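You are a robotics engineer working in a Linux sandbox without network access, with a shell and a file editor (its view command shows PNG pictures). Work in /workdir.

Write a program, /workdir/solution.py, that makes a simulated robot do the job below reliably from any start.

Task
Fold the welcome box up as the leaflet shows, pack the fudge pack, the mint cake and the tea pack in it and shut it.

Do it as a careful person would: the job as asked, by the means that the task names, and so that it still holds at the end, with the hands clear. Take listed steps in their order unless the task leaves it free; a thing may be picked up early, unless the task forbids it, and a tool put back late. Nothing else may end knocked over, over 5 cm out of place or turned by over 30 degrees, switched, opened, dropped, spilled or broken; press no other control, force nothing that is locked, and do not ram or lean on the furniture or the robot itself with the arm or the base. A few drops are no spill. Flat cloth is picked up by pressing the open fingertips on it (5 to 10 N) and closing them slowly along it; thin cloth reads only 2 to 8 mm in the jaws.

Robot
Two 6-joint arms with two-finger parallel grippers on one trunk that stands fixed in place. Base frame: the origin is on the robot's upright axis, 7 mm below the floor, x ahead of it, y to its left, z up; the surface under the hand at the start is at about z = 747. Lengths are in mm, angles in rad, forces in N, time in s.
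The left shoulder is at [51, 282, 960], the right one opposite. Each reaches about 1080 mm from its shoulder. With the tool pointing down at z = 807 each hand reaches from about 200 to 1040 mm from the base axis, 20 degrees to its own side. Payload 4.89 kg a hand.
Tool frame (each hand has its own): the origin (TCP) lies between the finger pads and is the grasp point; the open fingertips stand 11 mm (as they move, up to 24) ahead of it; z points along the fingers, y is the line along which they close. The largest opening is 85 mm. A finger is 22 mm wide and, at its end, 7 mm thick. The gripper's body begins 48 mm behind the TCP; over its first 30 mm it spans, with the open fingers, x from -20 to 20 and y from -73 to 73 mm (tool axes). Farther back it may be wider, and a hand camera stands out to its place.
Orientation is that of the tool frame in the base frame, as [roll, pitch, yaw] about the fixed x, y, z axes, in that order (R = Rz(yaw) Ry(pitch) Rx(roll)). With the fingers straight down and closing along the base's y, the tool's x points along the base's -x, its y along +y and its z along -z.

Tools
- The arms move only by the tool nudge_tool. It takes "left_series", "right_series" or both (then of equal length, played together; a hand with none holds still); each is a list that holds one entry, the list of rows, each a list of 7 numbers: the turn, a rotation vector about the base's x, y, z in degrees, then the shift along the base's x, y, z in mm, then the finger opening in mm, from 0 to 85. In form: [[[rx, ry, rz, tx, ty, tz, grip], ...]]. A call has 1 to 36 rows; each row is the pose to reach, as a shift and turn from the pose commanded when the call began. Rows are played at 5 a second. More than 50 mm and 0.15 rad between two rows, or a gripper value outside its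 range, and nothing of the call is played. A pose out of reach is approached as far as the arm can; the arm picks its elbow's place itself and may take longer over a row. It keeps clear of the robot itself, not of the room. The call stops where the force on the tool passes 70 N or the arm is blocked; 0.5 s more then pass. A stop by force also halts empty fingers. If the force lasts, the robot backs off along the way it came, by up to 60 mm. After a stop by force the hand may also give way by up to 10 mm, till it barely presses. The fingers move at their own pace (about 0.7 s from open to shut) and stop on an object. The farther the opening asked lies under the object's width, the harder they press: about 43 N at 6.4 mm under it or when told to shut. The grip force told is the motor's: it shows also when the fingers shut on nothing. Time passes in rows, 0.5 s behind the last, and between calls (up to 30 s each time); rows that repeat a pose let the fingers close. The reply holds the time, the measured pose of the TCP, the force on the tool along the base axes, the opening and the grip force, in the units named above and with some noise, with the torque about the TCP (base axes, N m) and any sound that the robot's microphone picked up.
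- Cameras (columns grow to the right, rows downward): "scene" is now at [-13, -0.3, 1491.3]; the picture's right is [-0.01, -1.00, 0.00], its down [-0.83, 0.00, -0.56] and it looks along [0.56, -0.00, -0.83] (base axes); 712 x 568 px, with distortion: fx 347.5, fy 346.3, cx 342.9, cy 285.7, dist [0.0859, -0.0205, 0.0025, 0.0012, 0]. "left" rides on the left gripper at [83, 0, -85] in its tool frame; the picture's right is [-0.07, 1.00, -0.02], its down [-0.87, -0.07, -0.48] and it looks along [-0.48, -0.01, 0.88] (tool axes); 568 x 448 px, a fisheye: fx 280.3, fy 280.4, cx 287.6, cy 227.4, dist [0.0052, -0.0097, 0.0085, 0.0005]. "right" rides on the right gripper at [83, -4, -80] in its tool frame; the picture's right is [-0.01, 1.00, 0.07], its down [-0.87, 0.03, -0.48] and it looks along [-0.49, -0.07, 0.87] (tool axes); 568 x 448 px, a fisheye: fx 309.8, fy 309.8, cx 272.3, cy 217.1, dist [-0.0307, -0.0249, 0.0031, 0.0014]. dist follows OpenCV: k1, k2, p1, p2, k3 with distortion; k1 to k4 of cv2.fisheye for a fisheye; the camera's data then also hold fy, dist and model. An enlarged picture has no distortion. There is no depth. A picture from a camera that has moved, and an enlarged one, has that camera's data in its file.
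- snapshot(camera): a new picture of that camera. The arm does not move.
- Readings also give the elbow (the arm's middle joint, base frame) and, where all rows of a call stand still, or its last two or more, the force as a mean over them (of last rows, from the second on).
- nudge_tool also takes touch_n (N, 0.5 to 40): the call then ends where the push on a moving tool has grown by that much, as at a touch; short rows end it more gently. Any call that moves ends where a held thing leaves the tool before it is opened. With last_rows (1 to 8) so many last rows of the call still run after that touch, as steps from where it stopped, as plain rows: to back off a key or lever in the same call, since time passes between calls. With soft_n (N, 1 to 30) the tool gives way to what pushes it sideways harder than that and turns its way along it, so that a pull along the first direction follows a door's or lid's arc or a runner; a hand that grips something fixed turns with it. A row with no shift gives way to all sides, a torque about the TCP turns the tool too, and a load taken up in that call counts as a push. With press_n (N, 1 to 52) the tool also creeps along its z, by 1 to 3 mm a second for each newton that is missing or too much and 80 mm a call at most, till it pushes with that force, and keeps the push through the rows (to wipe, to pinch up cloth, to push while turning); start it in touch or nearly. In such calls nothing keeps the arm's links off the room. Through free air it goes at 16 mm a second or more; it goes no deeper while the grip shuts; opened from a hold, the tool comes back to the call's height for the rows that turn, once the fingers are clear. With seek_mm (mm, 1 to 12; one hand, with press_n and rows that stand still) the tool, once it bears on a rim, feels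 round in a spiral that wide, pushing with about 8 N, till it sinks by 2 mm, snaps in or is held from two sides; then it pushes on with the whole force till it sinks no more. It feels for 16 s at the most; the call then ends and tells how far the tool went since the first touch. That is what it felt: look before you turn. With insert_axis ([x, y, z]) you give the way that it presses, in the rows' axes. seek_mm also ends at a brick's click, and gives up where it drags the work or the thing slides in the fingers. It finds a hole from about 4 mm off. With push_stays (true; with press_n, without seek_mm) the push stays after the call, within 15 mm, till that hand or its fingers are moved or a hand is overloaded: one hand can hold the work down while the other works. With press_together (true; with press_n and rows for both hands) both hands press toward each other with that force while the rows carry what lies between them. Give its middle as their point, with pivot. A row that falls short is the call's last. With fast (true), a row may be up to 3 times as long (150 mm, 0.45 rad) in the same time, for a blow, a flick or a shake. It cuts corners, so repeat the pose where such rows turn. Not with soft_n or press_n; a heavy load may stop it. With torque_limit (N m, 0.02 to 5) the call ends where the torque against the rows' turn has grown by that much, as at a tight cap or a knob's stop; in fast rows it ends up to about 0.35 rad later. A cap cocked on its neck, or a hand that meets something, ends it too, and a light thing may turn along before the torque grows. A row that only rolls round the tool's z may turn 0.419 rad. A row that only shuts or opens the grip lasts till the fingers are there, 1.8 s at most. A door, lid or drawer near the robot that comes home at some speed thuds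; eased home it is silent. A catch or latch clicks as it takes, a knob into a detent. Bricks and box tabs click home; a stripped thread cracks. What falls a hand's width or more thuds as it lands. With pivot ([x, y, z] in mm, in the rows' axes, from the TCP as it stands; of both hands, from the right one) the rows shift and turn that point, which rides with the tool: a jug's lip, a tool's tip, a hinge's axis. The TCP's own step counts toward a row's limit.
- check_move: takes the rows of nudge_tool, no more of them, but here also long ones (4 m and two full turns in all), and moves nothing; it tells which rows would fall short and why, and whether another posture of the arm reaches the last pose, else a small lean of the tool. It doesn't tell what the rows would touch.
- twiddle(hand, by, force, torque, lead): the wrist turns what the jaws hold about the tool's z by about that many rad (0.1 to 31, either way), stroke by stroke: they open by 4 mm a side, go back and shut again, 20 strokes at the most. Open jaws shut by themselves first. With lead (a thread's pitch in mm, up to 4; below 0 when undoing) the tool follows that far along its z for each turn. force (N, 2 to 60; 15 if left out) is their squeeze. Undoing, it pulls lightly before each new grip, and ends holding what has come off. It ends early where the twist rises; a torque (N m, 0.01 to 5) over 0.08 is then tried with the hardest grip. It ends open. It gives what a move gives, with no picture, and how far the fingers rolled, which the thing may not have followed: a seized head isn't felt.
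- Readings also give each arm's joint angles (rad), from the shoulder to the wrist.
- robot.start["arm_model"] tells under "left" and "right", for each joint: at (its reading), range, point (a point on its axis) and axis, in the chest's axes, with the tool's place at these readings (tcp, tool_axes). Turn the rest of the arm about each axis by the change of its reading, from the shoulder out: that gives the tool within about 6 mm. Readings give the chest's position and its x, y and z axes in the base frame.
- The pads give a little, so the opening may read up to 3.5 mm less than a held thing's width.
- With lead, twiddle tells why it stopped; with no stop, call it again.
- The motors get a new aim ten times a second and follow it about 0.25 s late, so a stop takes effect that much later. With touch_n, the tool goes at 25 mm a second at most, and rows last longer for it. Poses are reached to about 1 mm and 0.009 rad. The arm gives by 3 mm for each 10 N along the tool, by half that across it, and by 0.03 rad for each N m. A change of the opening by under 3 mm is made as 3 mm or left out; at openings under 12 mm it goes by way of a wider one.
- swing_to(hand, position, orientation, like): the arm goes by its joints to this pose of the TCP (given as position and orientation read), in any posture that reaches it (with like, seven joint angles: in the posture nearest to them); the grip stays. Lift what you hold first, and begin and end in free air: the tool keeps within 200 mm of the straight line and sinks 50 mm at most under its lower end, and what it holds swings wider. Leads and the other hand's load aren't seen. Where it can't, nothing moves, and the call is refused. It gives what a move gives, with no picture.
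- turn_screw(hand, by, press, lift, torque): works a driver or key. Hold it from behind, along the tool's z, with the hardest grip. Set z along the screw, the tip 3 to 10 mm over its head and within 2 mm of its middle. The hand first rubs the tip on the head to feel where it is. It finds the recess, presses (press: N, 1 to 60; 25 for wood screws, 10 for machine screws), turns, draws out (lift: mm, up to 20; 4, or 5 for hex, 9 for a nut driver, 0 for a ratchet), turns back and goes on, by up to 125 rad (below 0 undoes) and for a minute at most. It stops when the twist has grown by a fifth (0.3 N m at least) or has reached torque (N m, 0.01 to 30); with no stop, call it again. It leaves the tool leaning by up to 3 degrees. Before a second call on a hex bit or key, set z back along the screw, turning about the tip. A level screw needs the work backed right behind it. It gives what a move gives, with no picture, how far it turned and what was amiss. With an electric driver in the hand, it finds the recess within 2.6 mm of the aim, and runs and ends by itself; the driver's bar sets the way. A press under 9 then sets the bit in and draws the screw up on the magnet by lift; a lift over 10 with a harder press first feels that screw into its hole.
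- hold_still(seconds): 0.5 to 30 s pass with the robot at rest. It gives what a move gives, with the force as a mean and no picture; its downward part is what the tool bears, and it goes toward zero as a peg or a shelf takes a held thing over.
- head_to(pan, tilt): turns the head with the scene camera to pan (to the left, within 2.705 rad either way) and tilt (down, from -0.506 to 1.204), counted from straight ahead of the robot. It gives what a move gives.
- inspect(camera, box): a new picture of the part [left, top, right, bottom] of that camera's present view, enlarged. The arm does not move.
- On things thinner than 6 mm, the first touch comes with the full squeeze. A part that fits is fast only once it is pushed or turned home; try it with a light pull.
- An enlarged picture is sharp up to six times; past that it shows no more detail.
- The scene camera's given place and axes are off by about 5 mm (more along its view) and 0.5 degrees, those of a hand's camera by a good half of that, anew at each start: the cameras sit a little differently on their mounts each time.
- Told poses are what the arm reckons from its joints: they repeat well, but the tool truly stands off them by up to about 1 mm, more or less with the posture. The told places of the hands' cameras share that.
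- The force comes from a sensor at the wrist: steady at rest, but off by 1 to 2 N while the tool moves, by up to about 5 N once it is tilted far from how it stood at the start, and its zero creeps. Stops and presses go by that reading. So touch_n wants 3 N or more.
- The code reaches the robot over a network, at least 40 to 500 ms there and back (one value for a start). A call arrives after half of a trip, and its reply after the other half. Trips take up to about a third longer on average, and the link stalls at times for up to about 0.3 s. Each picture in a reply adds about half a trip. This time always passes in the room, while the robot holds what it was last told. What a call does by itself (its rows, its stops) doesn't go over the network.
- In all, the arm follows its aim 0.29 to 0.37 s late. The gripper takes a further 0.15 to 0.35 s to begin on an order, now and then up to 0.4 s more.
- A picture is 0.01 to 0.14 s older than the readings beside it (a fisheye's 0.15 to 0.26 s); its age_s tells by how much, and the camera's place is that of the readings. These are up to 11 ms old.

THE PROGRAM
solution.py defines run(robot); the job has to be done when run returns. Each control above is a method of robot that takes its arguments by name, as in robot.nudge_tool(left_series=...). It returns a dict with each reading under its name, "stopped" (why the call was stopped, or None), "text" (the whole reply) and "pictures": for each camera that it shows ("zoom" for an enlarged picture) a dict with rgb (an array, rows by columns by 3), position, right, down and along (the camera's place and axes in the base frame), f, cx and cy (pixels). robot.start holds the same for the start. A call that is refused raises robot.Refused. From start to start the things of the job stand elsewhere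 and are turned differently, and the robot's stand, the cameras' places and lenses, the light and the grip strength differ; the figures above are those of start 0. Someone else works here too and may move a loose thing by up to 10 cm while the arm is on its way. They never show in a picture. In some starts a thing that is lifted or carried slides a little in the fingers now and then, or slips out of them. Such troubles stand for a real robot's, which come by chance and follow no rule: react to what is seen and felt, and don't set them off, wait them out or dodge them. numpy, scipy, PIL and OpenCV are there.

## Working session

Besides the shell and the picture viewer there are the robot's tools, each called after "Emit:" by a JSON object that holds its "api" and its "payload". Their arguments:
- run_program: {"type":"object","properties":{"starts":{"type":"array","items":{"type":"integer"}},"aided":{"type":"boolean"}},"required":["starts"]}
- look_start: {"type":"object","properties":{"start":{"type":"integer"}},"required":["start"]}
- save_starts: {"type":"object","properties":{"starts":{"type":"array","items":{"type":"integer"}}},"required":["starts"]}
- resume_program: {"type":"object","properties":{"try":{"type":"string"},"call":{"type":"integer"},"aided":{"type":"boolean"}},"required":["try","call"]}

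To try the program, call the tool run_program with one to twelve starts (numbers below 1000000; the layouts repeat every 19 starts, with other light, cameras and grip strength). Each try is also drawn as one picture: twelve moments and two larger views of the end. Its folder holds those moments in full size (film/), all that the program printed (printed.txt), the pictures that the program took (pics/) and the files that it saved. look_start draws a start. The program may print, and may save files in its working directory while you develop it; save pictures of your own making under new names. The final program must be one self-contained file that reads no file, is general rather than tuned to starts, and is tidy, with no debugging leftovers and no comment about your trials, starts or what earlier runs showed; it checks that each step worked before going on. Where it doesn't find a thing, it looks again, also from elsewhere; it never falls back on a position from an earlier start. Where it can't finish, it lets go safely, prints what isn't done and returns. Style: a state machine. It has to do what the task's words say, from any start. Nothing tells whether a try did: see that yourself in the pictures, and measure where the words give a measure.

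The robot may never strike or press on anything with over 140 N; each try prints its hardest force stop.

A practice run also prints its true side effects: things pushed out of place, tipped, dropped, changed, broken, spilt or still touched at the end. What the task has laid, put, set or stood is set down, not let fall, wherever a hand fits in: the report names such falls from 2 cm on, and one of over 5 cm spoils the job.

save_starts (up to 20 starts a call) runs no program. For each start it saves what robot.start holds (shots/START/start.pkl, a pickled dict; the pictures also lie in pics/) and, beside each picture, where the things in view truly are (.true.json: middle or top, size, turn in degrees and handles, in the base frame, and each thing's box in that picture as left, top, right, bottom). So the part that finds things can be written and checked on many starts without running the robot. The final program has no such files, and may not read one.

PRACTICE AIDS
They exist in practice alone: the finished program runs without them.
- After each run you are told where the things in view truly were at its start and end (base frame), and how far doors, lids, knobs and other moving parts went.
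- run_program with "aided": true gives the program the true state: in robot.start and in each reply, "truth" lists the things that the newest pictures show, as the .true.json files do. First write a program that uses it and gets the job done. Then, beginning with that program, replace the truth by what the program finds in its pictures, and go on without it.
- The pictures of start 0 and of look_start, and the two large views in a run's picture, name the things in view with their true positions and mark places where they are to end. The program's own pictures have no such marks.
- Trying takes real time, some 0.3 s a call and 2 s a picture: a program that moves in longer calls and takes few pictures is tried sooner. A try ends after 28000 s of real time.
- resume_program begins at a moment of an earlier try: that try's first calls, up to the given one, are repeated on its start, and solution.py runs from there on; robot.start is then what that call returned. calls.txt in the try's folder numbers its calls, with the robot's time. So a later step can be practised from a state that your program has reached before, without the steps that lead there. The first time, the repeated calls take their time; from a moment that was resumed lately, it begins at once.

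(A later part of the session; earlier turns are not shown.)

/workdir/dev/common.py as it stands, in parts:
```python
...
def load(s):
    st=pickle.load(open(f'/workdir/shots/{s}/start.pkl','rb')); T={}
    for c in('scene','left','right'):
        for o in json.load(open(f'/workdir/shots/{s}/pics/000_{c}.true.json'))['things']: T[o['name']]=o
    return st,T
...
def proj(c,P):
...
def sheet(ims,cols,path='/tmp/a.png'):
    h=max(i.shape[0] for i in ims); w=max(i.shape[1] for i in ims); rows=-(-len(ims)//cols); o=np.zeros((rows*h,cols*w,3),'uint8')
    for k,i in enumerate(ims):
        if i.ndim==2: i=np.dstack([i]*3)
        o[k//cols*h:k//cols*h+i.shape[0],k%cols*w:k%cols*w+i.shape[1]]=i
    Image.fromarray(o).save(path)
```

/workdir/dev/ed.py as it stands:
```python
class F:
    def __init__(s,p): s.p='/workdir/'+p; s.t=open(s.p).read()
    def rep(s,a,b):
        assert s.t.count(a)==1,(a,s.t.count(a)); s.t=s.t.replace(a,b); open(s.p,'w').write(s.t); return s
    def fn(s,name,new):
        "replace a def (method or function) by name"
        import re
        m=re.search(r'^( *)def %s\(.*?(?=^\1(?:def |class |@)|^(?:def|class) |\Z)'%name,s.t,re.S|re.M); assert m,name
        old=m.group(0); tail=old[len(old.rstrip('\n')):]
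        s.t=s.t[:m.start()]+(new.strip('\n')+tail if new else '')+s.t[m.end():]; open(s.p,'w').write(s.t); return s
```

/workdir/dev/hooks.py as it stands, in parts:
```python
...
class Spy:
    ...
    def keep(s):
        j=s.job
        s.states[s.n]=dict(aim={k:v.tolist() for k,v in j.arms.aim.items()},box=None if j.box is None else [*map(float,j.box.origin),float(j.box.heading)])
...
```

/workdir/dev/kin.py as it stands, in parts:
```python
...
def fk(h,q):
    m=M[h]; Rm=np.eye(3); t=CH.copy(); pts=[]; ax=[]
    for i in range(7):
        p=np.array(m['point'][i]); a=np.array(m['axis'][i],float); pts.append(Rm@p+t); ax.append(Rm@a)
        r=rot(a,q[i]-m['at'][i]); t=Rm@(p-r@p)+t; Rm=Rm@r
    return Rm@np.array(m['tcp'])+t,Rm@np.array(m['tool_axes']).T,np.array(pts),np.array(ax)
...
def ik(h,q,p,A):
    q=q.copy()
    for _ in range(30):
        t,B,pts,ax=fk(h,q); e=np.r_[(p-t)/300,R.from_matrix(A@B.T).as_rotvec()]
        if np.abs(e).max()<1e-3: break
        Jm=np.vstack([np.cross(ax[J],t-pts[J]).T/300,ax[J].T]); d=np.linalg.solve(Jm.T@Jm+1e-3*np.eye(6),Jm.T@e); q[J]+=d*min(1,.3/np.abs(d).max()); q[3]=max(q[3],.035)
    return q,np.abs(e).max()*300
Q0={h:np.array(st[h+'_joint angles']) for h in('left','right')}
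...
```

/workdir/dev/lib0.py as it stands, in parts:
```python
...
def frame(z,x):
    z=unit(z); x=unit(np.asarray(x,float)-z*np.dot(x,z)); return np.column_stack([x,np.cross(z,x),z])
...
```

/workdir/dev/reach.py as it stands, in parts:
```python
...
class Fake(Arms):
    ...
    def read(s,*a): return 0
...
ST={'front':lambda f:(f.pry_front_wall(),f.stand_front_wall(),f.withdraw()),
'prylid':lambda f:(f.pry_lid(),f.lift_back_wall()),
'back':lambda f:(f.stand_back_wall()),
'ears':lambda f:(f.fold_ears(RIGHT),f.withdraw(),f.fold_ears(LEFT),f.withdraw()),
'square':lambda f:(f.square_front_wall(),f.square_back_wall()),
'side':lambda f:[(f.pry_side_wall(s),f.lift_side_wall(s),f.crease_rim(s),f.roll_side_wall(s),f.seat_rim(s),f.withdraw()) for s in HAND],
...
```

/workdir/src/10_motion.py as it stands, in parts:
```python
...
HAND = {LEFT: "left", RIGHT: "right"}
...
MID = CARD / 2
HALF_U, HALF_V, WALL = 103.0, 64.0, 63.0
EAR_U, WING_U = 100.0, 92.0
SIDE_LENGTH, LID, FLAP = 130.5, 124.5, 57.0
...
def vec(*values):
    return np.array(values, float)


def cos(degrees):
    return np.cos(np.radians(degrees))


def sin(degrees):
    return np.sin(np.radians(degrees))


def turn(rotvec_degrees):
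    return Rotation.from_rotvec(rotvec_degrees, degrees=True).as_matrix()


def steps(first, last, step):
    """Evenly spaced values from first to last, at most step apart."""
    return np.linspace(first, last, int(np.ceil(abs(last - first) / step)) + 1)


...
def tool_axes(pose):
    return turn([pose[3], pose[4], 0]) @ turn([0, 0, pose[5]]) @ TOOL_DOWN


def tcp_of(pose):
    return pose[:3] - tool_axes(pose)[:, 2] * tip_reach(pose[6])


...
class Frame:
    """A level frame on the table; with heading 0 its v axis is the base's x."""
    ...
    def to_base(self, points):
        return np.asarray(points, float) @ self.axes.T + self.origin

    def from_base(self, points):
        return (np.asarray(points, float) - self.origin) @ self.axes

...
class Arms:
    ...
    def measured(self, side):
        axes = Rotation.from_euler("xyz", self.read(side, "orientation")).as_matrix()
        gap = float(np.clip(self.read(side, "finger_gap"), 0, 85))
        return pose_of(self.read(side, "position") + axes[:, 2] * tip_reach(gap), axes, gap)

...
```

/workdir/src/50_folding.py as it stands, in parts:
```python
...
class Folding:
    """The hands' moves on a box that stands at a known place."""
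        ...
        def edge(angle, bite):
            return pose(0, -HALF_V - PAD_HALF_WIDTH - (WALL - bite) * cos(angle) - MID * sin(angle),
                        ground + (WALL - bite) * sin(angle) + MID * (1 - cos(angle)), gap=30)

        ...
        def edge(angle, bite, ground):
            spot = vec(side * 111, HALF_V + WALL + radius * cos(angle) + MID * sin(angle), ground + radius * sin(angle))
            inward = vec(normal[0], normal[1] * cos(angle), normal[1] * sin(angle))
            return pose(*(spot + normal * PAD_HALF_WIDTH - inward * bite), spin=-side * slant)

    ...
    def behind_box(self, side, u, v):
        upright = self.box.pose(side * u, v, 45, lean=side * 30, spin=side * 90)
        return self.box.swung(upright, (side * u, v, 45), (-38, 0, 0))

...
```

```bash
cd /workdir && cat > /tmp/t.py <<'E'
import sys; sys.path.insert(0,'/workdir/dev')
from reach import *
np.set_printoptions(precision=1,suppress=True,linewidth=200)
def nearest(name,x,y,hd,tag):
    a=Fake(740); b=Frame(x,y,740,hd); ST[name](Folding(a,b)); q=dict(Q0); best=None
    for side,p in a.log:
        h=HAND[side]; q[h],e=ik(h,q[h],tcp_of(p),tool_axes(p)); t,A,pts,ax=fk(h,q[h]); w=np.array([pts[4],pts[5],t-A[:,2]*242])
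        d=np.hypot(np.maximum(w[:,0]-100,0),np.maximum(w[:,2]-800,0)).min()
        if best is None or d<best[0]: best=(d,h[0],b.from_base(p[:3]).astype(int),*w.astype(int),q[h][3:6])
    print(tag,name,x,y,hd,int(best[0]),*best[1:])
for a in[('back',380,0,-15,'ok '),('back',380,0,0,'28 '),('back',420,0,0,'ok '),('back',420,90,0,'8  '),('back',460,90,0,'15 '),('ears',420,0,0,'23 '),('ears',460,0,0,'ok '),('ears',420,90,0,'ok '),('ears',500,0,15,'72 '),('side',420,0,15,'3  '),('side',380,0,0,'ok '),('lid',460,0,0,'5  '),('lid',500,0,0,'ok '),('lid',500,90,0,'3  '),('flap',380,0,0,'ok '),('front',380,0,-15,'ok ')]: nearest(*a)
E
python3 /tmp/t.py
```

```text
ok  back 380 0 -15 264 l [ -39 -191   66] [ 214  294 1061] [ 137  193 1061] [ 217  133 1068] [2.6 2.6 1.4]
28  back 380 0 0 231 l [-140   -5   -5] [272 417 954] [275 290 954] [374 292 953] [2.6 3.  1. ]
ok  back 420 0 0 262 l [ -39 -191   66] [ 240  247 1056] [ 154  153 1056] [ 228   86 1068] [2.5 2.7 1.4]
8   back 420 90 0 253 l [-140   -5   -5] [285 477 972] [320 355 972] [414 382 953] [2.6 2.7 1. ]
15  back 460 90 0 272 l [ -39 -191   66] [ 230  333 1061] [ 177  218 1061] [ 268  176 1068] [2.6 2.6 1.4]
23  ears 420 0 0 175 r [ 143 -112   22] [ 181 -453  955] [ 221 -332  955] [ 307 -361  914] [2.8 2.9 0.7]
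ok  ears 460 0 0 194 r [ 143 -112   22] [ 223 -458  950] [ 257 -336  950] [ 347 -361  914] [2.7 2.8 0.7]
ok  ears 420 90 0 151 r [ 143 -112   22] [ 216 -403  906] [ 208 -277  906] [ 307 -271  914] [2.7 3.6 0.6]
72  ears 500 0 15 128 l [-143 -112   22] [182 430 898] [200 305 898] [298 319 914] [2.8 3.8 0.6]
3   side 420 0 15 195 l [-101    0   46] [252 408 926] [249 281 926] [344 279 955] [2.7 3.5 0.8]
ok  side 380 0 0 231 l [-30  -4  -9] [326 257 964] [263 147 964] [347  98 986] [2.4 3.1 1.4]
5   lid 460 0 0 71 l [-90 -29  80] [242 216 850] [150 129 850] [189  88 932] [2.4 4.2 2.3]
ok  lid 500 0 0 86 l [-90 -65  97] [245 216 866] [154 128 866] [193  88 949] [2.4 4.2 2.3]
3   lid 500 90 0 81 l [-90 -65  97] [219 311 862] [152 203 862] [193 178 949] [2.6 4.6 2.1]
ok  flap 380 0 0 79 r [ 10  47 191] [259 -94 860] [151 -26 860] [162  -9 958] [2.1 4.3 2.6]
ok  front 380 0 -15 218 r [   0 -143   -3] [ 281 -119 1002] [ 180  -42 1002] [ 241   36 1002] [2.2 2.6 1.6]
```

```bash
cd /workdir
cat > src/20_model.py <<'E'


def box_panels():
    """The blank as name: (parent, hinge point, outward direction, outline)."""
    def oblong(u0, u1, v0, v1):
        return [(u0, v0), (u1, v0), (u1, v1), (u0, v1)]

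    def mirrored(half):
        return half + [(-u, v) for u, v in half[::-1]]

    lid_start, lid_end = HALF_V + WALL, HALF_V + WALL + LID
    flap_corner = [(67 + 20 * cos(a), lid_end + FLAP - 20 + 20 * sin(a)) for a in (0, 30, 60, 90)]
    panels = {
        "floor": (None, (0, 0), (0, 1), oblong(-HALF_U, HALF_U, -HALF_V, HALF_V)),
        "front": ("floor", (0, -HALF_V), (0, -1), mirrored([(EAR_U, -HALF_V), (EAR_U, -lid_start), (11, -lid_start), (6, -118)])),
        "back": ("floor", (0, HALF_V), (0, 1), oblong(-EAR_U, EAR_U, HALF_V, lid_start)),
        "lid": ("back", (0, lid_start), (0, 1), oblong(-WING_U, WING_U, lid_start, lid_end)),
        "flap": ("lid", (0, lid_end), (0, 1), mirrored([(87, lid_end)] + flap_corner)),
    }
    for side, hand in HAND.items():
        ear = [(EAR_U, 67.5), (159.5, 67.5), (159.5, 109), (135, 122.5), (EAR_U, 125)]
        wing = [(WING_U, 130), (103, 133), (115, 141), (128, 154), (146, 183), (146, 226), (WING_U, 246)]
        tab = [(233.5, 21), (236.5, 23), (236.5, 45), (233.5, 47), (233.5, 58), (173, 61)]
        for name, parent, hinge, outline in (
                ("front ear", "front", EAR_U, [(u, -v) for u, v in ear]),
                ("back ear", "back", EAR_U, ear),
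                ("wing", "lid", WING_U, wing),
                ("outer", "floor", HALF_U, oblong(HALF_U, 166, -65.5, 65.5)),
                ("rim", f"{hand} outer", 166, oblong(166, 173, -61, 61)),
                ("inner", f"{hand} rim", 173, tab + [(u, -v) for u, v in tab[::-1]])):
            panels[f"{hand} {name}"] = (parent, (side * hinge, 0), (side, 0), [(side * u, v) for u, v in outline])
    return panels


def border(outline, spacing=7.0):
    """Points along an outline, away from its corners, and the outward normals there."""
    corners = np.array(outline, float)
    sense = np.sign(cv2.contourArea(corners.astype(np.float32), oriented=True))
    points, normals = [], []
    for a, b in zip(corners, np.roll(corners, -1, axis=0)):
        length = np.linalg.norm(b - a)
        count = int(length / spacing - 0.3)
        points += [a + (b - a) * (k + 0.5) / count for k in range(count)]
        normals += [sense * vec(b[1] - a[1], a[0] - b[0]) / length] * count
    return np.array(points), np.array(normals)


PANELS = box_panels()
BORDERS = {name: border(panel[3]) for name, panel in PANELS.items()}


class Box:
    """Where the box stands and how far each of its creases is folded, in degrees."""

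    def __init__(self, frame, folds=None):
        self.frame = frame
        self.folds = {name: 0.0 for name in PANELS} | (folds or {})

    def folded(self, folds):
        return Box(self.frame, self.folds | folds)

    def moved(self, dx, dy, turned, dz=0.0):
        return Box(Frame(*self.frame.origin + vec(dx, dy, dz), self.frame.heading + turned), self.folds)

    def placements(self):
        """Axes and origin that take each panel from the flat drawing to the base frame."""
        placed = {None: (self.frame.axes, self.frame.to_base([0, 0, MID]))}
        for name, (parent, hinge, (out_u, out_v), _) in PANELS.items():
            axes, origin = placed[parent]
            cross = np.array([[0, 0, -out_u], [0, 0, -out_v], [out_u, out_v, 0]])
            fold = np.eye(3) + sin(self.folds[name]) * cross + (1 - cos(self.folds[name])) * cross @ cross
            placed[name] = axes @ fold, origin + axes @ (np.eye(3) - fold)[:, :2] @ hinge
        return placed

    def outlines(self):
        placed = self.placements()
        return {name: panel[3] @ placed[name][0][:, :2].T + placed[name][1] for name, panel in PANELS.items()}

    def edges(self, eye):
        """Points and outward normals round the face that each panel turns to the eye."""
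        placed, points, normals = self.placements(), [], []
        for name, (spots, outward) in BORDERS.items():
            axes, origin = placed[name]
            face = axes[:, 2] * MID * np.sign((eye - origin) @ axes[:, 2])
            points.append(spots @ axes[:, :2].T + origin + face)
            normals.append(outward @ axes[:, :2].T)
        return np.concatenate(points), np.concatenate(normals)
E
cat > /tmp/t.py <<'E'
import sys; sys.path.insert(0,'/workdir/dev')
from common import *
exec(open('src/10_motion.py').read()); exec(open('src/20_model.py').read())
np.set_printoptions(precision=2,suppress=True,linewidth=200)
for s in range(38):
    st,T=load(s); c=st['pictures']['scene']; b=T['welcome box']; F=Frame(*b['centre'][:2],b['foot_top_z'][0],b['yaw']+90)
    L=np.log(cv2.GaussianBlur(c['rgb'].astype('f'),(0,0),1)+10)
    def col(P):
        p=proj(c,P).astype(int); v=L[p[:,1],p[:,0]]; return np.median(np.stack([v[:,1],v[:,0]-v[:,1],v[:,2]-v[:,1]],1),0)
    g=np.array([(u,v,0) for u in(-1,-.5,0,.5,1) for v in(-1,-.5,0,.5,1)])
    card=col(F.to_base(g*50)); wood=col(F.to_base(np.r_[g*60+[230,200,0],g*60+[-230,200,0]]))
    o=[col(Frame(*T[n]['centre'][:2],T[n]['foot_top_z'][1],T[n]['yaw']+90).to_base(g*np.array(T[n]['size'])*.4))-card for n in('fudge pack','mint cake','tea pack')]
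    if s%2==0 or s in(29,17): print('%2d'%s,card,'W',wood-card,'F',o[0],'M',o[1],'T',o[2])
E
python3 /tmp/t.py
```

```text
 0 [ 5.56 -0.08 -0.05] W [-1.02  0.26 -0.26] F [-0.37  0.03 -0.15] M [-0.92 -0.44  0.33] T [-1.38  0.82 -0.27]
 2 [ 5.47 -0.01  0.07] W [-0.72  0.24 -0.59] F [-0.22  0.04 -0.13] M [-1.02 -0.34  0.32] T [-0.68  0.57 -0.07]
 4 [ 5.4   0.03 -0.07] W [-0.98  0.35 -0.37] F [-0.02  0.02 -0.19] M [-1.01 -0.29  0.4 ] T [-1.17  0.64  0.05]
 6 [ 5.57 -0.02 -0.01] W [-0.8   0.25 -0.26] F [-0.29  0.03 -0.19] M [-0.69 -0.37  0.25] T [-0.99  0.62  0.04]
 8 [ 5.48 -0.01 -0.04] W [-0.85  0.24 -0.54] F [-0.36  0.11 -0.25] M [-0.66  0.02 -0.02] T [-0.95  0.67  0.02]
10 [ 5.55 -0.07 -0.06] W [-0.79  0.18 -0.15] F [-0.22  0.03 -0.14] M [-0.44 -0.3   0.35] T [-0.85  0.57 -0.09]
12 [ 5.57 -0.04  0.  ] W [-0.96  0.25 -0.22] F [-0.16  0.04 -0.15] M [-0.78 -0.31  0.3 ] T [-0.91  0.69 -0.05]
14 [ 5.58  0.   -0.03] W [-0.84  0.33 -0.36] F [-0.28  0.07 -0.17] M [-0.7  -0.23  0.29] T [-1.05  0.67 -0.04]
16 [ 5.53 -0.04  0.02] W [-0.91  0.19 -0.47] F [-0.21  0.01 -0.15] M [-0.92 -0.41  0.39] T [-1.07  0.55 -0.14]
17 [5.43 0.04 0.02] W [-0.87  0.33 -0.12] F [-0.21  0.07 -0.14] M [-0.73 -0.3   0.27] T [-0.94  0.6   0.1 ]
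18 [ 5.38  0.01 -0.01] W [-0.67  0.25 -0.38] F [-0.18  0.02 -0.13] M [-0.8  -0.25  0.35] T [-1.32  0.62 -0.22]
20 [ 5.44 -0.06  0.04] W [-1.03  0.3  -0.21] F [-0.17  0.05 -0.1 ] M [-0.83 -0.44  0.39] T [-1.18  0.84  0.15]
22 [ 5.58 -0.    0.  ] W [-0.82  0.13 -0.25] F [-0.19 -0.05 -0.12] M [-0.81 -0.34  0.55] T [-1.04  0.54 -0.24]
24 [5.5  0.   0.06] W [-0.71  0.23 -0.27] F [-0.04  0.01 -0.09] M [-0.86 -0.33  0.23] T [-1.26  0.73  0.2 ]
26 [ 5.47  0.11 -0.05] W [-0.63  0.23 -0.35] F [-0.15  0.02 -0.19] M [-0.69 -0.27  0.42] T [-1.1   0.79 -0.03]
28 [5.49 0.02 0.  ] W [-0.92  0.23 -0.15] F [-0.76  0.1  -0.17] M [-0.95 -0.09  0.3 ] T [-1.12  0.6   0.02]
29 [ 5.31 -0.02  0.  ] W [-0.73  0.23 -0.45] F [-0.15  0.03 -0.16] M [-0.56 -0.38  0.39] T [-0.97  0.64 -0.26]
30 [ 5.43 -0.03 -0.01] W [-0.98  0.12 -0.43] F [-0.22  0.04 -0.19] M [-0.95 -0.36  0.43] T [-1.34  0.94 -0.26]
32 [ 5.44 -0.03 -0.1 ] W [-0.64  0.2  -0.35] F [-0.19  0.05 -0.17] M [-0.44 -0.34  0.35] T [-0.84  0.59  0.05]
34 [ 5.42 -0.09 -0.08] W [-0.65  0.37 -0.37] F [-0.07  0.07 -0.17] M [-0.77 -0.33  0.56] T [-0.98  0.87 -0.21]
36 [ 5.58  0.   -0.02] W [-0.7   0.16 -0.68] F [-0.23 -0.01 -0.18] M [-0.69 -0.43  0.3 ] T [-0.87  0.41 -0.28]
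```

```bash
cd /workdir && cat > /tmp/t.py <<'E'
import sys; sys.path.insert(0,'/workdir/dev')
from common import *
ims=[]
for s,n in((8,'mint cake'),(28,'fudge pack'),(28,'mint cake'),(27,'mint cake')):
    st,T=load(s); print(T[n]); c=st['pictures']['scene']; x,y=proj(c,T[n]['centre']).astype(int); ims.append(cv2.resize(c['rgb'][y-40:y+40,x-50:x+50],None,fx=3,fy=3))
sheet(ims,4)
E
python3 /tmp/t.py
```

```text
{'name': 'mint cake', 'centre': [853.0, -109.0, 753.0], 'size': [102.0, 46.0, 16.0], 'yaw': -80.0, 'tilt': 0, 'foot_top_z': [745.0, 761.0], 'box': [399, 336, 463, 372]}
{'name': 'fudge pack', 'centre': [664.0, 336.0, 751.0], 'size': [94.0, 45.0, 22.0], 'yaw': 121.0, 'tilt': 0, 'foot_top_z': [740.0, 762.0], 'box': [529, 216, 564, 258]}
{'name': 'mint cake', 'centre': [638.0, -319.0, 748.0], 'size': [94.0, 42.0, 16.0], 'yaw': -121.0, 'tilt': 0, 'foot_top_z': [740.0, 756.0], 'box': [183, 206, 252, 259]}
{'name': 'mint cake', 'centre': [853.0, -109.0, 753.0], 'size': [102.0, 46.0, 16.0], 'yaw': -80.0, 'tilt': 0, 'foot_top_z': [745.0, 761.0], 'box': [398, 259, 436, 286]}
```

View /tmp/a.png

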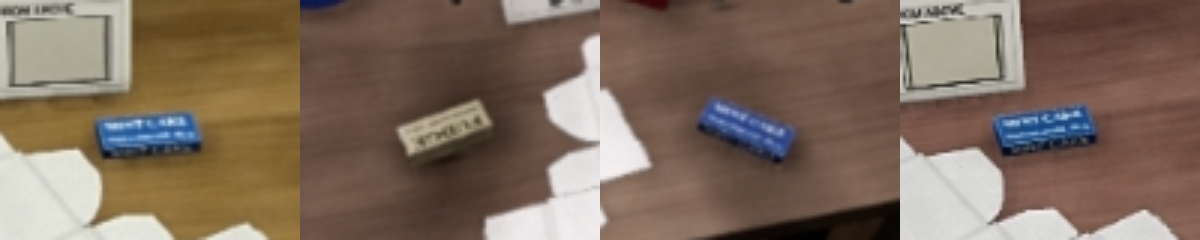

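```bash
cd /workdir && cat > src/30_sight.py <<'E'


class View:
    """A picture and its camera; error shifts and turns the camera on its mount."""

    def __init__(self, picture, error=np.zeros(6)):
        self.picture = picture
        self.log = np.log(cv2.GaussianBlur(np.asarray(picture["rgb"], np.float32), (0, 0), 0.8) + 10)
        self.correct(error)

    def correct(self, error):
        told = np.array([self.picture[key] for key in ("right", "down", "along")], float).T
        self.eye = np.array(self.picture["position"], float) + told @ error[:3]
        self.axes = told @ turn(error[3:])

    def pixels(self, points):
        seen = (np.asarray(points, float) - self.eye) @ self.axes
        x, y = np.moveaxis(seen[..., :2] / np.maximum(seen[..., 2:], 1.0), -1, 0)
        lens, r2 = self.picture.get("dist"), x * x + y * y + 1e-12
        if lens is not None and len(lens) == 4:
            angle = np.arctan(np.sqrt(r2))
            scale = angle * np.polyval([*lens[::-1], 1], angle ** 2) / np.sqrt(r2)
            x, y = x * scale, y * scale
        elif lens is not None:
            k1, k2, p1, p2, k3 = lens
            scale = np.polyval([k3, k2, k1, 1], np.minimum(r2, 2.5))
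            x, y = x * scale + 2 * p1 * x * y + p2 * (r2 + 2 * x * x), y * scale + p1 * (r2 + 2 * y * y) + 2 * p2 * x * y
        picture = self.picture
        return np.stack([x * picture["f"] + picture["cx"], y * picture.get("fy", picture["f"]) + picture["cy"]], -1)

    def tint(self, weights):
        return self.log @ np.array(weights, np.float32)

    def from_above(self, grid, height):
        """The log colours over a grid at this height; nan where the picture ends."""
        return sample(self.log, self.pixels(grid.points(height)), np.nan)

    def silhouette(self, box, shrink=1):
        mask = np.zeros([size // shrink for size in self.log.shape[:2]], np.uint8)
        outlines = list(box.outlines().values())
        corners = (self.pixels(np.concatenate(outlines)) + 0.5) / shrink - 0.5
        for outline in np.split(corners, np.cumsum([len(outline) for outline in outlines[:-1]])):
            cv2.fillPoly(mask, [np.rint(outline * 16).astype(np.int32)], 1, shift=4)
        return mask


def sample(image, pixels, outside=0.0):
    pixels = np.asarray(pixels, np.float32)
    rows = pixels.reshape(-1, pixels.shape[-2], 2)
    values = cv2.remap(image, rows, None, cv2.INTER_LINEAR, borderValue=[outside] * 3)
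    return values.reshape(pixels.shape[:-1] + image.shape[2:])


class Grid:
    """Square cells on a level plane; rows run along x and columns along y."""

    def __init__(self, low, high, cell):
        self.low, self.cell = np.array(low, float), cell
        self.shape = tuple(int(size) for size in (np.array(high) - self.low) / cell)

    def points(self, height):
        return np.dstack([np.moveaxis(np.indices(self.shape), 0, -1) * self.cell + self.low, np.full(self.shape, height)])

    def pixels(self, points):
        return ((np.asarray(points)[..., :2] - self.low) / self.cell)[..., ::-1]

    def morph(self, image, operation, across):
        size = 2 * int(across / self.cell / 2) + 1
        return cv2.morphologyEx(image.astype(np.float32), operation, cv2.getStructuringElement(cv2.MORPH_ELLIPSE, (size, size)))

    def covered(self, outlines):
        mask = np.zeros(self.shape, np.uint8)
        for outline in outlines:
            cv2.fillPoly(mask, [np.rint(self.pixels(outline)).astype(np.int32)], 1)
        return mask > 0

    def depth(self, mask):
        """How far each cell lies inside the mask; negative outside it."""
        return (self.cell * (ndimage.distance_transform_edt(mask) - ndimage.distance_transform_edt(~mask))).astype(np.float32)


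TABLE_GRID = Grid((130, -760), (1250, 760), 4.0)
WHITENESS, BLUENESS, REDNESS = (-2.0, 1.5, 1.5), (-1.0, 0.0, 1.0), (1.0, -1.0, 0.0)


def outer_edges(view, box):
    """Which of the box's edge points lie on its silhouette."""
    points, normals = box.edges(view.eye)
    spots, outward, _ = edge_pixels(view, points, normals)
    size = np.array(view.log.shape[1::-1])
    clear = sample(view.silhouette(box), spots[:, None] + outward[:, None] * vec(4, 7, 10)[:, None]).max(axis=1) == 0
    return clear & np.all((spots > 12) & (spots < size - 12), axis=1) & ((points - view.eye) @ view.axes[:, 2] > 60)


def edge_pixels(view, points, normals):
    pass
E
echo
```

```text
(no output)
```

```bash
cd /workdir && python3 - <<'E'
import sys; sys.path.insert(0,'dev')
from ed import F
m=F('src/20_model.py')
m.fn('edges','''
    def edges(self, eye):
        """Round the face that each panel turns to the eye: rows of [point, outward, along]."""
        placed, rows = self.placements(), []
        for name, (spots, outward) in BORDERS.items():
            axes, origin = placed[name]
            face = axes[:, 2] * MID * np.sign((eye - origin) @ axes[:, 2])
            plane = axes[:, :2].T
            rows.append(np.stack([spots @ plane + origin + face, outward @ plane, outward[:, ::-1] * (1, -1) @ plane], 1))
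        return np.concatenate(rows)
''')
f=F('src/30_sight.py')
f.fn('outer_edges','').fn('edge_pixels','')
f.rep('''        self.correct(error)

''','''        self.white = self.log @ np.float32(WHITENESS)
        self.correct(error)

''')
f.fn('tint','')
f.rep('''WHITENESS, BLUENESS, REDNESS = (-2.0, 1.5, 1.5), (-1.0, 0.0, 1.0), (1.0, -1.0, 0.0)
''','')
f.rep('''class View:''','''# Tints are weighted sums of the logarithms of red, green and blue.
WHITENESS, CREAMINESS = (-2.0, 2.0, 1.0), (-2.0, 3.0, 0.0)
BLUENESS, REDNESS, YELLOWNESS = (-1.0, 0.0, 1.0), (1.0, -1.0, 0.0), (0.5, 0.5, -1.0)


class View:''')
f.fn('silhouette','''
    def silhouette(self, box):
        mask = np.zeros(self.white.shape, np.uint8)
        outlines = list(box.outlines().values())
        corners = np.rint(self.pixels(np.concatenate(outlines)) * 16).astype(np.int32)
        for outline in np.split(corners, np.cumsum([len(outline) for outline in outlines[:-1]])):
            cv2.fillPoly(mask, [outline], 1, shift=4)
        return mask

    def outline(self, box):
        """The box's edge points that lie on its silhouette: numbers, pixels, outward pixels per mm."""
        edges = box.edges(self.eye)
        spots = self.pixels(edges[:, 0])
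        outward, along = np.moveaxis(self.pixels(edges[:, :1] + edges[:, 1:]) - spots[:, None], 1, 0)
        normals = along[:, ::-1] * (1, -1) / (np.linalg.norm(along, axis=1, keepdims=True) + 1e-9)
        scale = self.picture["f"] / np.linalg.norm(edges[:, 0] - self.eye, axis=1)
        facing = np.sum(normals * outward, axis=1) / scale
        normals *= (np.sign(facing) * scale)[:, None]
        beyond = sample(self.silhouette(box), spots[:, None] + normals[:, None] * vec(3.5, 7, 11)[:, None])
        framed = np.all((spots > 8) & (spots < np.array(self.white.shape[::-1]) - 8), axis=1)
        numbers = np.flatnonzero((beyond.max(axis=1) == 0) & (np.abs(facing) > 0.15) & framed)
        return numbers, spots[numbers], normals[numbers]

    def contrast(self, spots, offsets):
        """1 where it is clearly whiter inside an edge than outside it, 0 where it is not."""
        return np.clip((sample(self.white, spots - offsets) - sample(self.white, spots + offsets)) / 0.45, 0, 1)

    def agreement(self, box, tolerance=3.0):
        """The share of the box's outline that the picture shows within this many mm."""
        numbers, spots, normals = self.outline(box)
        return float(self.contrast(spots, normals * tolerance).mean()) if len(numbers) > 30 else 0.0

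    def search(self, box, reach, swing, step):
        """The best place for the box within this shift and this turn."""
        shifts = np.array([(x, y, 0) for x in steps(-reach, reach, step) for y in steps(-reach, reach, step)])
        best = (-1.0, box)
        for turned in steps(-swing, swing, step / 3):
            trial = box.moved(0, 0, turned)
            numbers, _, normals = self.outline(trial)
            spots = self.pixels(trial.edges(self.eye)[numbers[::2], 0] + shifts[:, None])
            scores = self.contrast(spots, normals[::2] * step).mean(axis=1)
            if scores.max() > best[0]:
                best = (scores.max(), trial.moved(*shifts[scores.argmax(), :2], 0))
        return best[1]

    def edges_near(self, box, reach):
        """The pictured edges near the box's outline: numbers, pixels, outward mm per pixel."""
        numbers, spots, normals = self.outline(box)
        scale = np.linalg.norm(normals, axis=1, keepdims=True)
        offsets = np.linspace(-1, 1, 41) * np.maximum(reach * scale, 2.5)
        places = spots[:, None] + (normals / scale)[:, None] * offsets[..., None]
        pixel = (normals / scale)[:, None] * 1.2
        fall = sample(self.white, places - pixel) - sample(self.white, places + pixel)
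        best = (fall * (1 - 0.3 * np.linspace(-1, 1, 41) ** 4)).argmax(axis=1)
        rows = np.flatnonzero((fall.max(axis=1) > 0.18) & (best > 0) & (best < 40))
        return numbers[rows], places[rows, best[rows]], (normals / scale ** 2)[rows]

    def misses(self, box, found):
        numbers, places, normals = found
        return np.sum((self.pixels(box.edges(self.eye)[numbers, 0]) - places) * normals, axis=1)

    def fit(self, box, creases=()):
        """Refines the box's place and the folds of these creases."""
        def changed(x):
            return box.moved(*x[:3]).folded({name: box.folds[name] + by for name, by in zip(creases, x[3:])})

        change = np.zeros(3 + len(creases))
        for reach in (9, 6, 3.5, 2.5):
            found = self.edges_near(changed(change), reach)
            change = solve(lambda x: np.append(tamed(self.misses(changed(x), found), reach / 3), x[3:] / 8), change)
        return changed(change)
''')
f.rep('''class Grid:''','''def tamed(misses, scale):
    """Residuals in which outliers count for little."""
    return np.sign(misses) * scale * np.sqrt(np.log1p((misses / scale) ** 2))


def solve(residuals, guess):
    def jacobian(x):
        here = residuals(x)
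        return np.stack([(residuals(x + nudge) - here) / 0.01 for nudge in np.eye(len(x)) * 0.01], 1)

    return optimize.least_squares(residuals, guess, jacobian, ftol=1e-4, max_nfev=12).x


class Grid:''')
f.t=f.t.rstrip('\n')+'''


class Table:
    """The table top as seen round the flat blank: where it ends and what stands on it."""

    def __init__(self, view, box, packs):
        grid = TABLE_GRID
        colours = cv2.blur(view.from_above(grid, box.frame.origin[2]), (3, 3))
        from_blank = -grid.depth(grid.covered(box.outlines().values()))
        wood = np.nanmedian(colours[(from_blank > 20) & (from_blank < 120)], axis=0)
        to_card = np.nanmedian(colours[from_blank < -10], axis=0) - wood
        hue = to_card - to_card.mean()
        paleness, light = (colours - wood) @ hue / (hue @ hue), (colours - wood).mean(axis=2)
        bare = (paleness < 0.55) & (light > -0.9) & (light < 0.6)
        bare |= (from_blank < 12) | (grid.depth(grid.covered([pack.outline() for pack in packs])) > -32)
        parts, _ = ndimage.label(grid.morph(grid.morph(bare, cv2.MORPH_CLOSE, 12), cv2.MORPH_OPEN, 70))
        bare = parts == np.bincount(parts[from_blank < 0]).argmax()
        top = cv2.fillConvexPoly(np.zeros(grid.shape, np.uint8), cv2.convexHull(cv2.findNonZero(np.uint8(bare & (from_blank > 30)))), 1) > 0
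        pale = grid.morph((paleness > 0.55) & (light > -0.5) & ~bare, cv2.MORPH_OPEN, 16) > 0
        self.insets = grid.depth(top)
        self.clearances = -grid.depth(pale & (self.insets > 40))

    def inset(self, points):
        """How far the points lie inside the table's edge."""
        return sample(self.insets, TABLE_GRID.pixels(points), -200.0)

    def clearance(self, points):
        """How far the points are from the things that stand on the table."""
        return sample(self.clearances, TABLE_GRID.pixels(points), 200.0)


# name: (usual length, width and height; tint against wood; tint against card)
PACKS = {
    "fudge pack": ((99, 48, 22), CREAMINESS, YELLOWNESS),
    "mint cake": ((100, 45, 16), BLUENESS, BLUENESS),
    "tea pack": ((70, 52, 23), REDNESS, REDNESS),
}


class Pack:
    """A pack that lies with its length along the v axis of its frame."""

    def __init__(self, name, frame, length, width):
        self.name, self.frame, self.length, self.width = name, frame, length, width

    def outline(self):
        return self.frame.to_base([(u * self.width / 2, v * self.length / 2, 0) for u, v in ((-1, -1), (1, -1), (1, 1), (-1, 1))])


def colour_name(colour):
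    if colour @ BLUENESS > 0.22:
        return "mint cake"
    return "tea pack" if colour @ REDNESS > 0.36 else "fudge pack"


def find_pack(view, name, grid, ground, box=None):
    """The best match for a pack on the table; what the box hides is left out."""
    (length, width, height), weights, _ = PACKS[name]
    masks = []
    for level in (ground + 3, ground + height):
        colours = view.from_above(grid, level)
        tint = colours @ np.float32(weights)
        if box is not None and weights == CREAMINESS:
            hidden = sample(view.silhouette(box), view.pixels(grid.points(level)))
            tint[grid.morph(hidden, cv2.MORPH_DILATE, 8) > 0] = np.nan
        tint = grid.morph(np.nan_to_num(tint, nan=np.nanmedian(tint)), cv2.MORPH_CLOSE, 11)
        excess = grid.morph(tint, cv2.MORPH_TOPHAT, 90)
        masks.append(ndimage.binary_fill_holes(excess > np.maximum(0.22, 0.38 * grid.morph(excess, cv2.MORPH_DILATE, 30))))
    parts, count = ndimage.label(grid.morph(masks[0] & masks[1], cv2.MORPH_OPEN, 12))
    best = (22.0, None)
    for number in range(1, count + 1):
        part = parts == number
        (column, row), size, angle = cv2.minAreaRect(cv2.findNonZero(np.uint8(part)))
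        short, long = (np.sort(size) + 0.5) * grid.cell
        misfit = np.hypot(long - length, short - width) + 60 * max(0, 0.88 - part.sum() * grid.cell ** 2 / (short * long))
        if misfit < best[0] and colour_name(np.nanmedian(colours[part], axis=0)) == name:
            heading = (-angle + (90 if size[0] > size[1] else 0) + 90) % 180 - 90
            best = (misfit, Pack(name, Frame(*grid.low + vec(row, column) * grid.cell, ground, heading), long, short))
    return best[1]
'''
open(f.p,'w').write(f.t)
E
cat > dev/vis.py <<'E'
import sys,time,glob; sys.path.insert(0,'/workdir/dev')
from common import *
for _f in sorted(glob.glob('/workdir/src/*.py')): exec(compile(open(_f).read(),_f,'exec'))
np.set_printoptions(precision=1,suppress=True,linewidth=200)
E
cat > /tmp/t.py <<'E'
exec(open('/workdir/dev/vis.py').read())
ims=[]; keep={}
for s in range(int(sys.argv[1]),int(sys.argv[2])):
    st,T=load(s); t0=time.time(); v=View(st['pictures']['scene']); b=T['welcome box']; z=b['foot_top_z'][0]
    box=v.search(Box(Frame(540,0,z,0)),300,180,14); box=v.fit(v.search(box,16,6,5)); t1=time.time()
    packs={n:find_pack(v,n,Grid((200,-640),(1050,640),2.5),z,box) for n in PACKS}; t2=time.time()
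    tb=Table(v,box,[p for p in packs.values() if p]); keep[s]=(box.frame.origin,box.frame.heading,tb.insets,tb.clearances,[(p.name,p.frame.origin,p.frame.heading,p.length,p.width) for p in packs.values() if p])
    off=(box.frame.origin-b['centre'])[:2]
    print(s,off,'%.1f a%.2f'%(box.frame.heading-90-b['yaw'],v.agreement(box)),*['--' if p is None else '%.0f/%.0f/%.0f,%.0f'%(np.linalg.norm(p.frame.origin[:2]-T[n]['centre'][:2]-off),(p.frame.heading-T[n]['yaw']+90)%180-90,p.length-T[n]['size'][0],p.width-T[n]['size'][1]) for n,p in packs.items()],'t%.1f %.1f'%(t1-t0,t2-t1))
    o=np.nan_to_num(np.exp(v.from_above(TABLE_GRID,z))-10).clip(0,255).astype('uint8')
    o[np.abs(tb.insets)<5]=(0,255,0); o[np.abs(tb.clearances)<5]=(255,0,0); o=o[::-1,::-1].copy(); cv2.putText(o,str(s),(5,20),0,.6,(255,255,0),2); ims.append(o)
sheet(ims,5); pickle.dump(keep,open('/tmp/keep%s.pkl'%sys.argv[1],'wb'))
E
python3 /tmp/t.py 0 19
```

```text
0 [ 3.8 -3.5] -0.6 a0.89 11/-2/1,-3 4/-1/4,3 1/-0/0,1 t1.3 0.3
1 [ 2.5 -0.4] 0.1 a0.99 7/-3/4,-7 3/0/3,2 2/5/-1,-3 t1.2 0.3
2 [-10.5  -8.9] -0.2 a1.00 9/-1/1,-7 4/-1/5,7 3/1/1,-3 t1.3 0.3
3 [-2.9 -3.2] -0.2 a0.98 3/-1/-4,-3 2/1/7,7 -- t1.3 0.2
4 [-0.2  8.9] -0.1 a1.00 3/0/-6,1 2/0/2,5 -- t1.2 0.3
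5 [ 3.8 15.9] 0.6 a1.00 1/-0/3,5 1/2/3,6 -- t1.2 0.3
6 [-3.2 -7.6] -0.0 a0.99 7/-1/-7,-5 2/-1/4,4 -- t1.2 0.2
7 [1.6 5.4] 0.4 a1.00 10/0/-2,-3 4/-1/3,9 1/5/2,-6 t1.3 0.3
8 [-10.9   6. ] -0.1 a0.98 5/1/-2,-8 8/-1/1,4 -- t1.2 0.3
9 [-3.8  4.7] -0.2 a1.00 4/-1/4,4 5/-1/3,4 -- t1.3 0.2
10 [ 3.5 -5.2] 0.1 a0.98 2/1/-5,5 1/-1/2,5 2/0/1,2 t1.4 0.3
11 [10.7 -7. ] -0.5 a0.64 8/-1/5,-2 12/-1/2,6 1/-1/1,0 t1.3 0.4
12 [4.3 0.8] 0.6 a1.00 2/1/-5,2 4/1/2,4 2/3/-2,-3 t1.3 0.3
13 [0.6 8.7] 1.3 a0.99 14/0/-5,-9 5/1/4,3 -- t1.3 0.3
14 [-1.3 -2.3] 0.0 a1.00 4/-1/8,-2 1/1/5,7 -- t1.3 0.3
15 [-9.6  0.4] -0.2 a1.00 7/-1/-14,-5 3/-1/3,4 2/-0/0,1 t1.4 0.3
16 [8.4 5.5] 0.2 a0.83 4/0/3,6 2/0/8,6 3/2/3,5 t1.3 0.3
17 [-7.3 -1.8] 0.5 a1.00 14/-1/-16,-9 7/2/1,2 6/2/3,-1 t1.3 0.2
18 [-2.4 -5.3] 0.3 a0.89 13/2/-3,4 5/-1/6,6 -- t1.3 0.3
```

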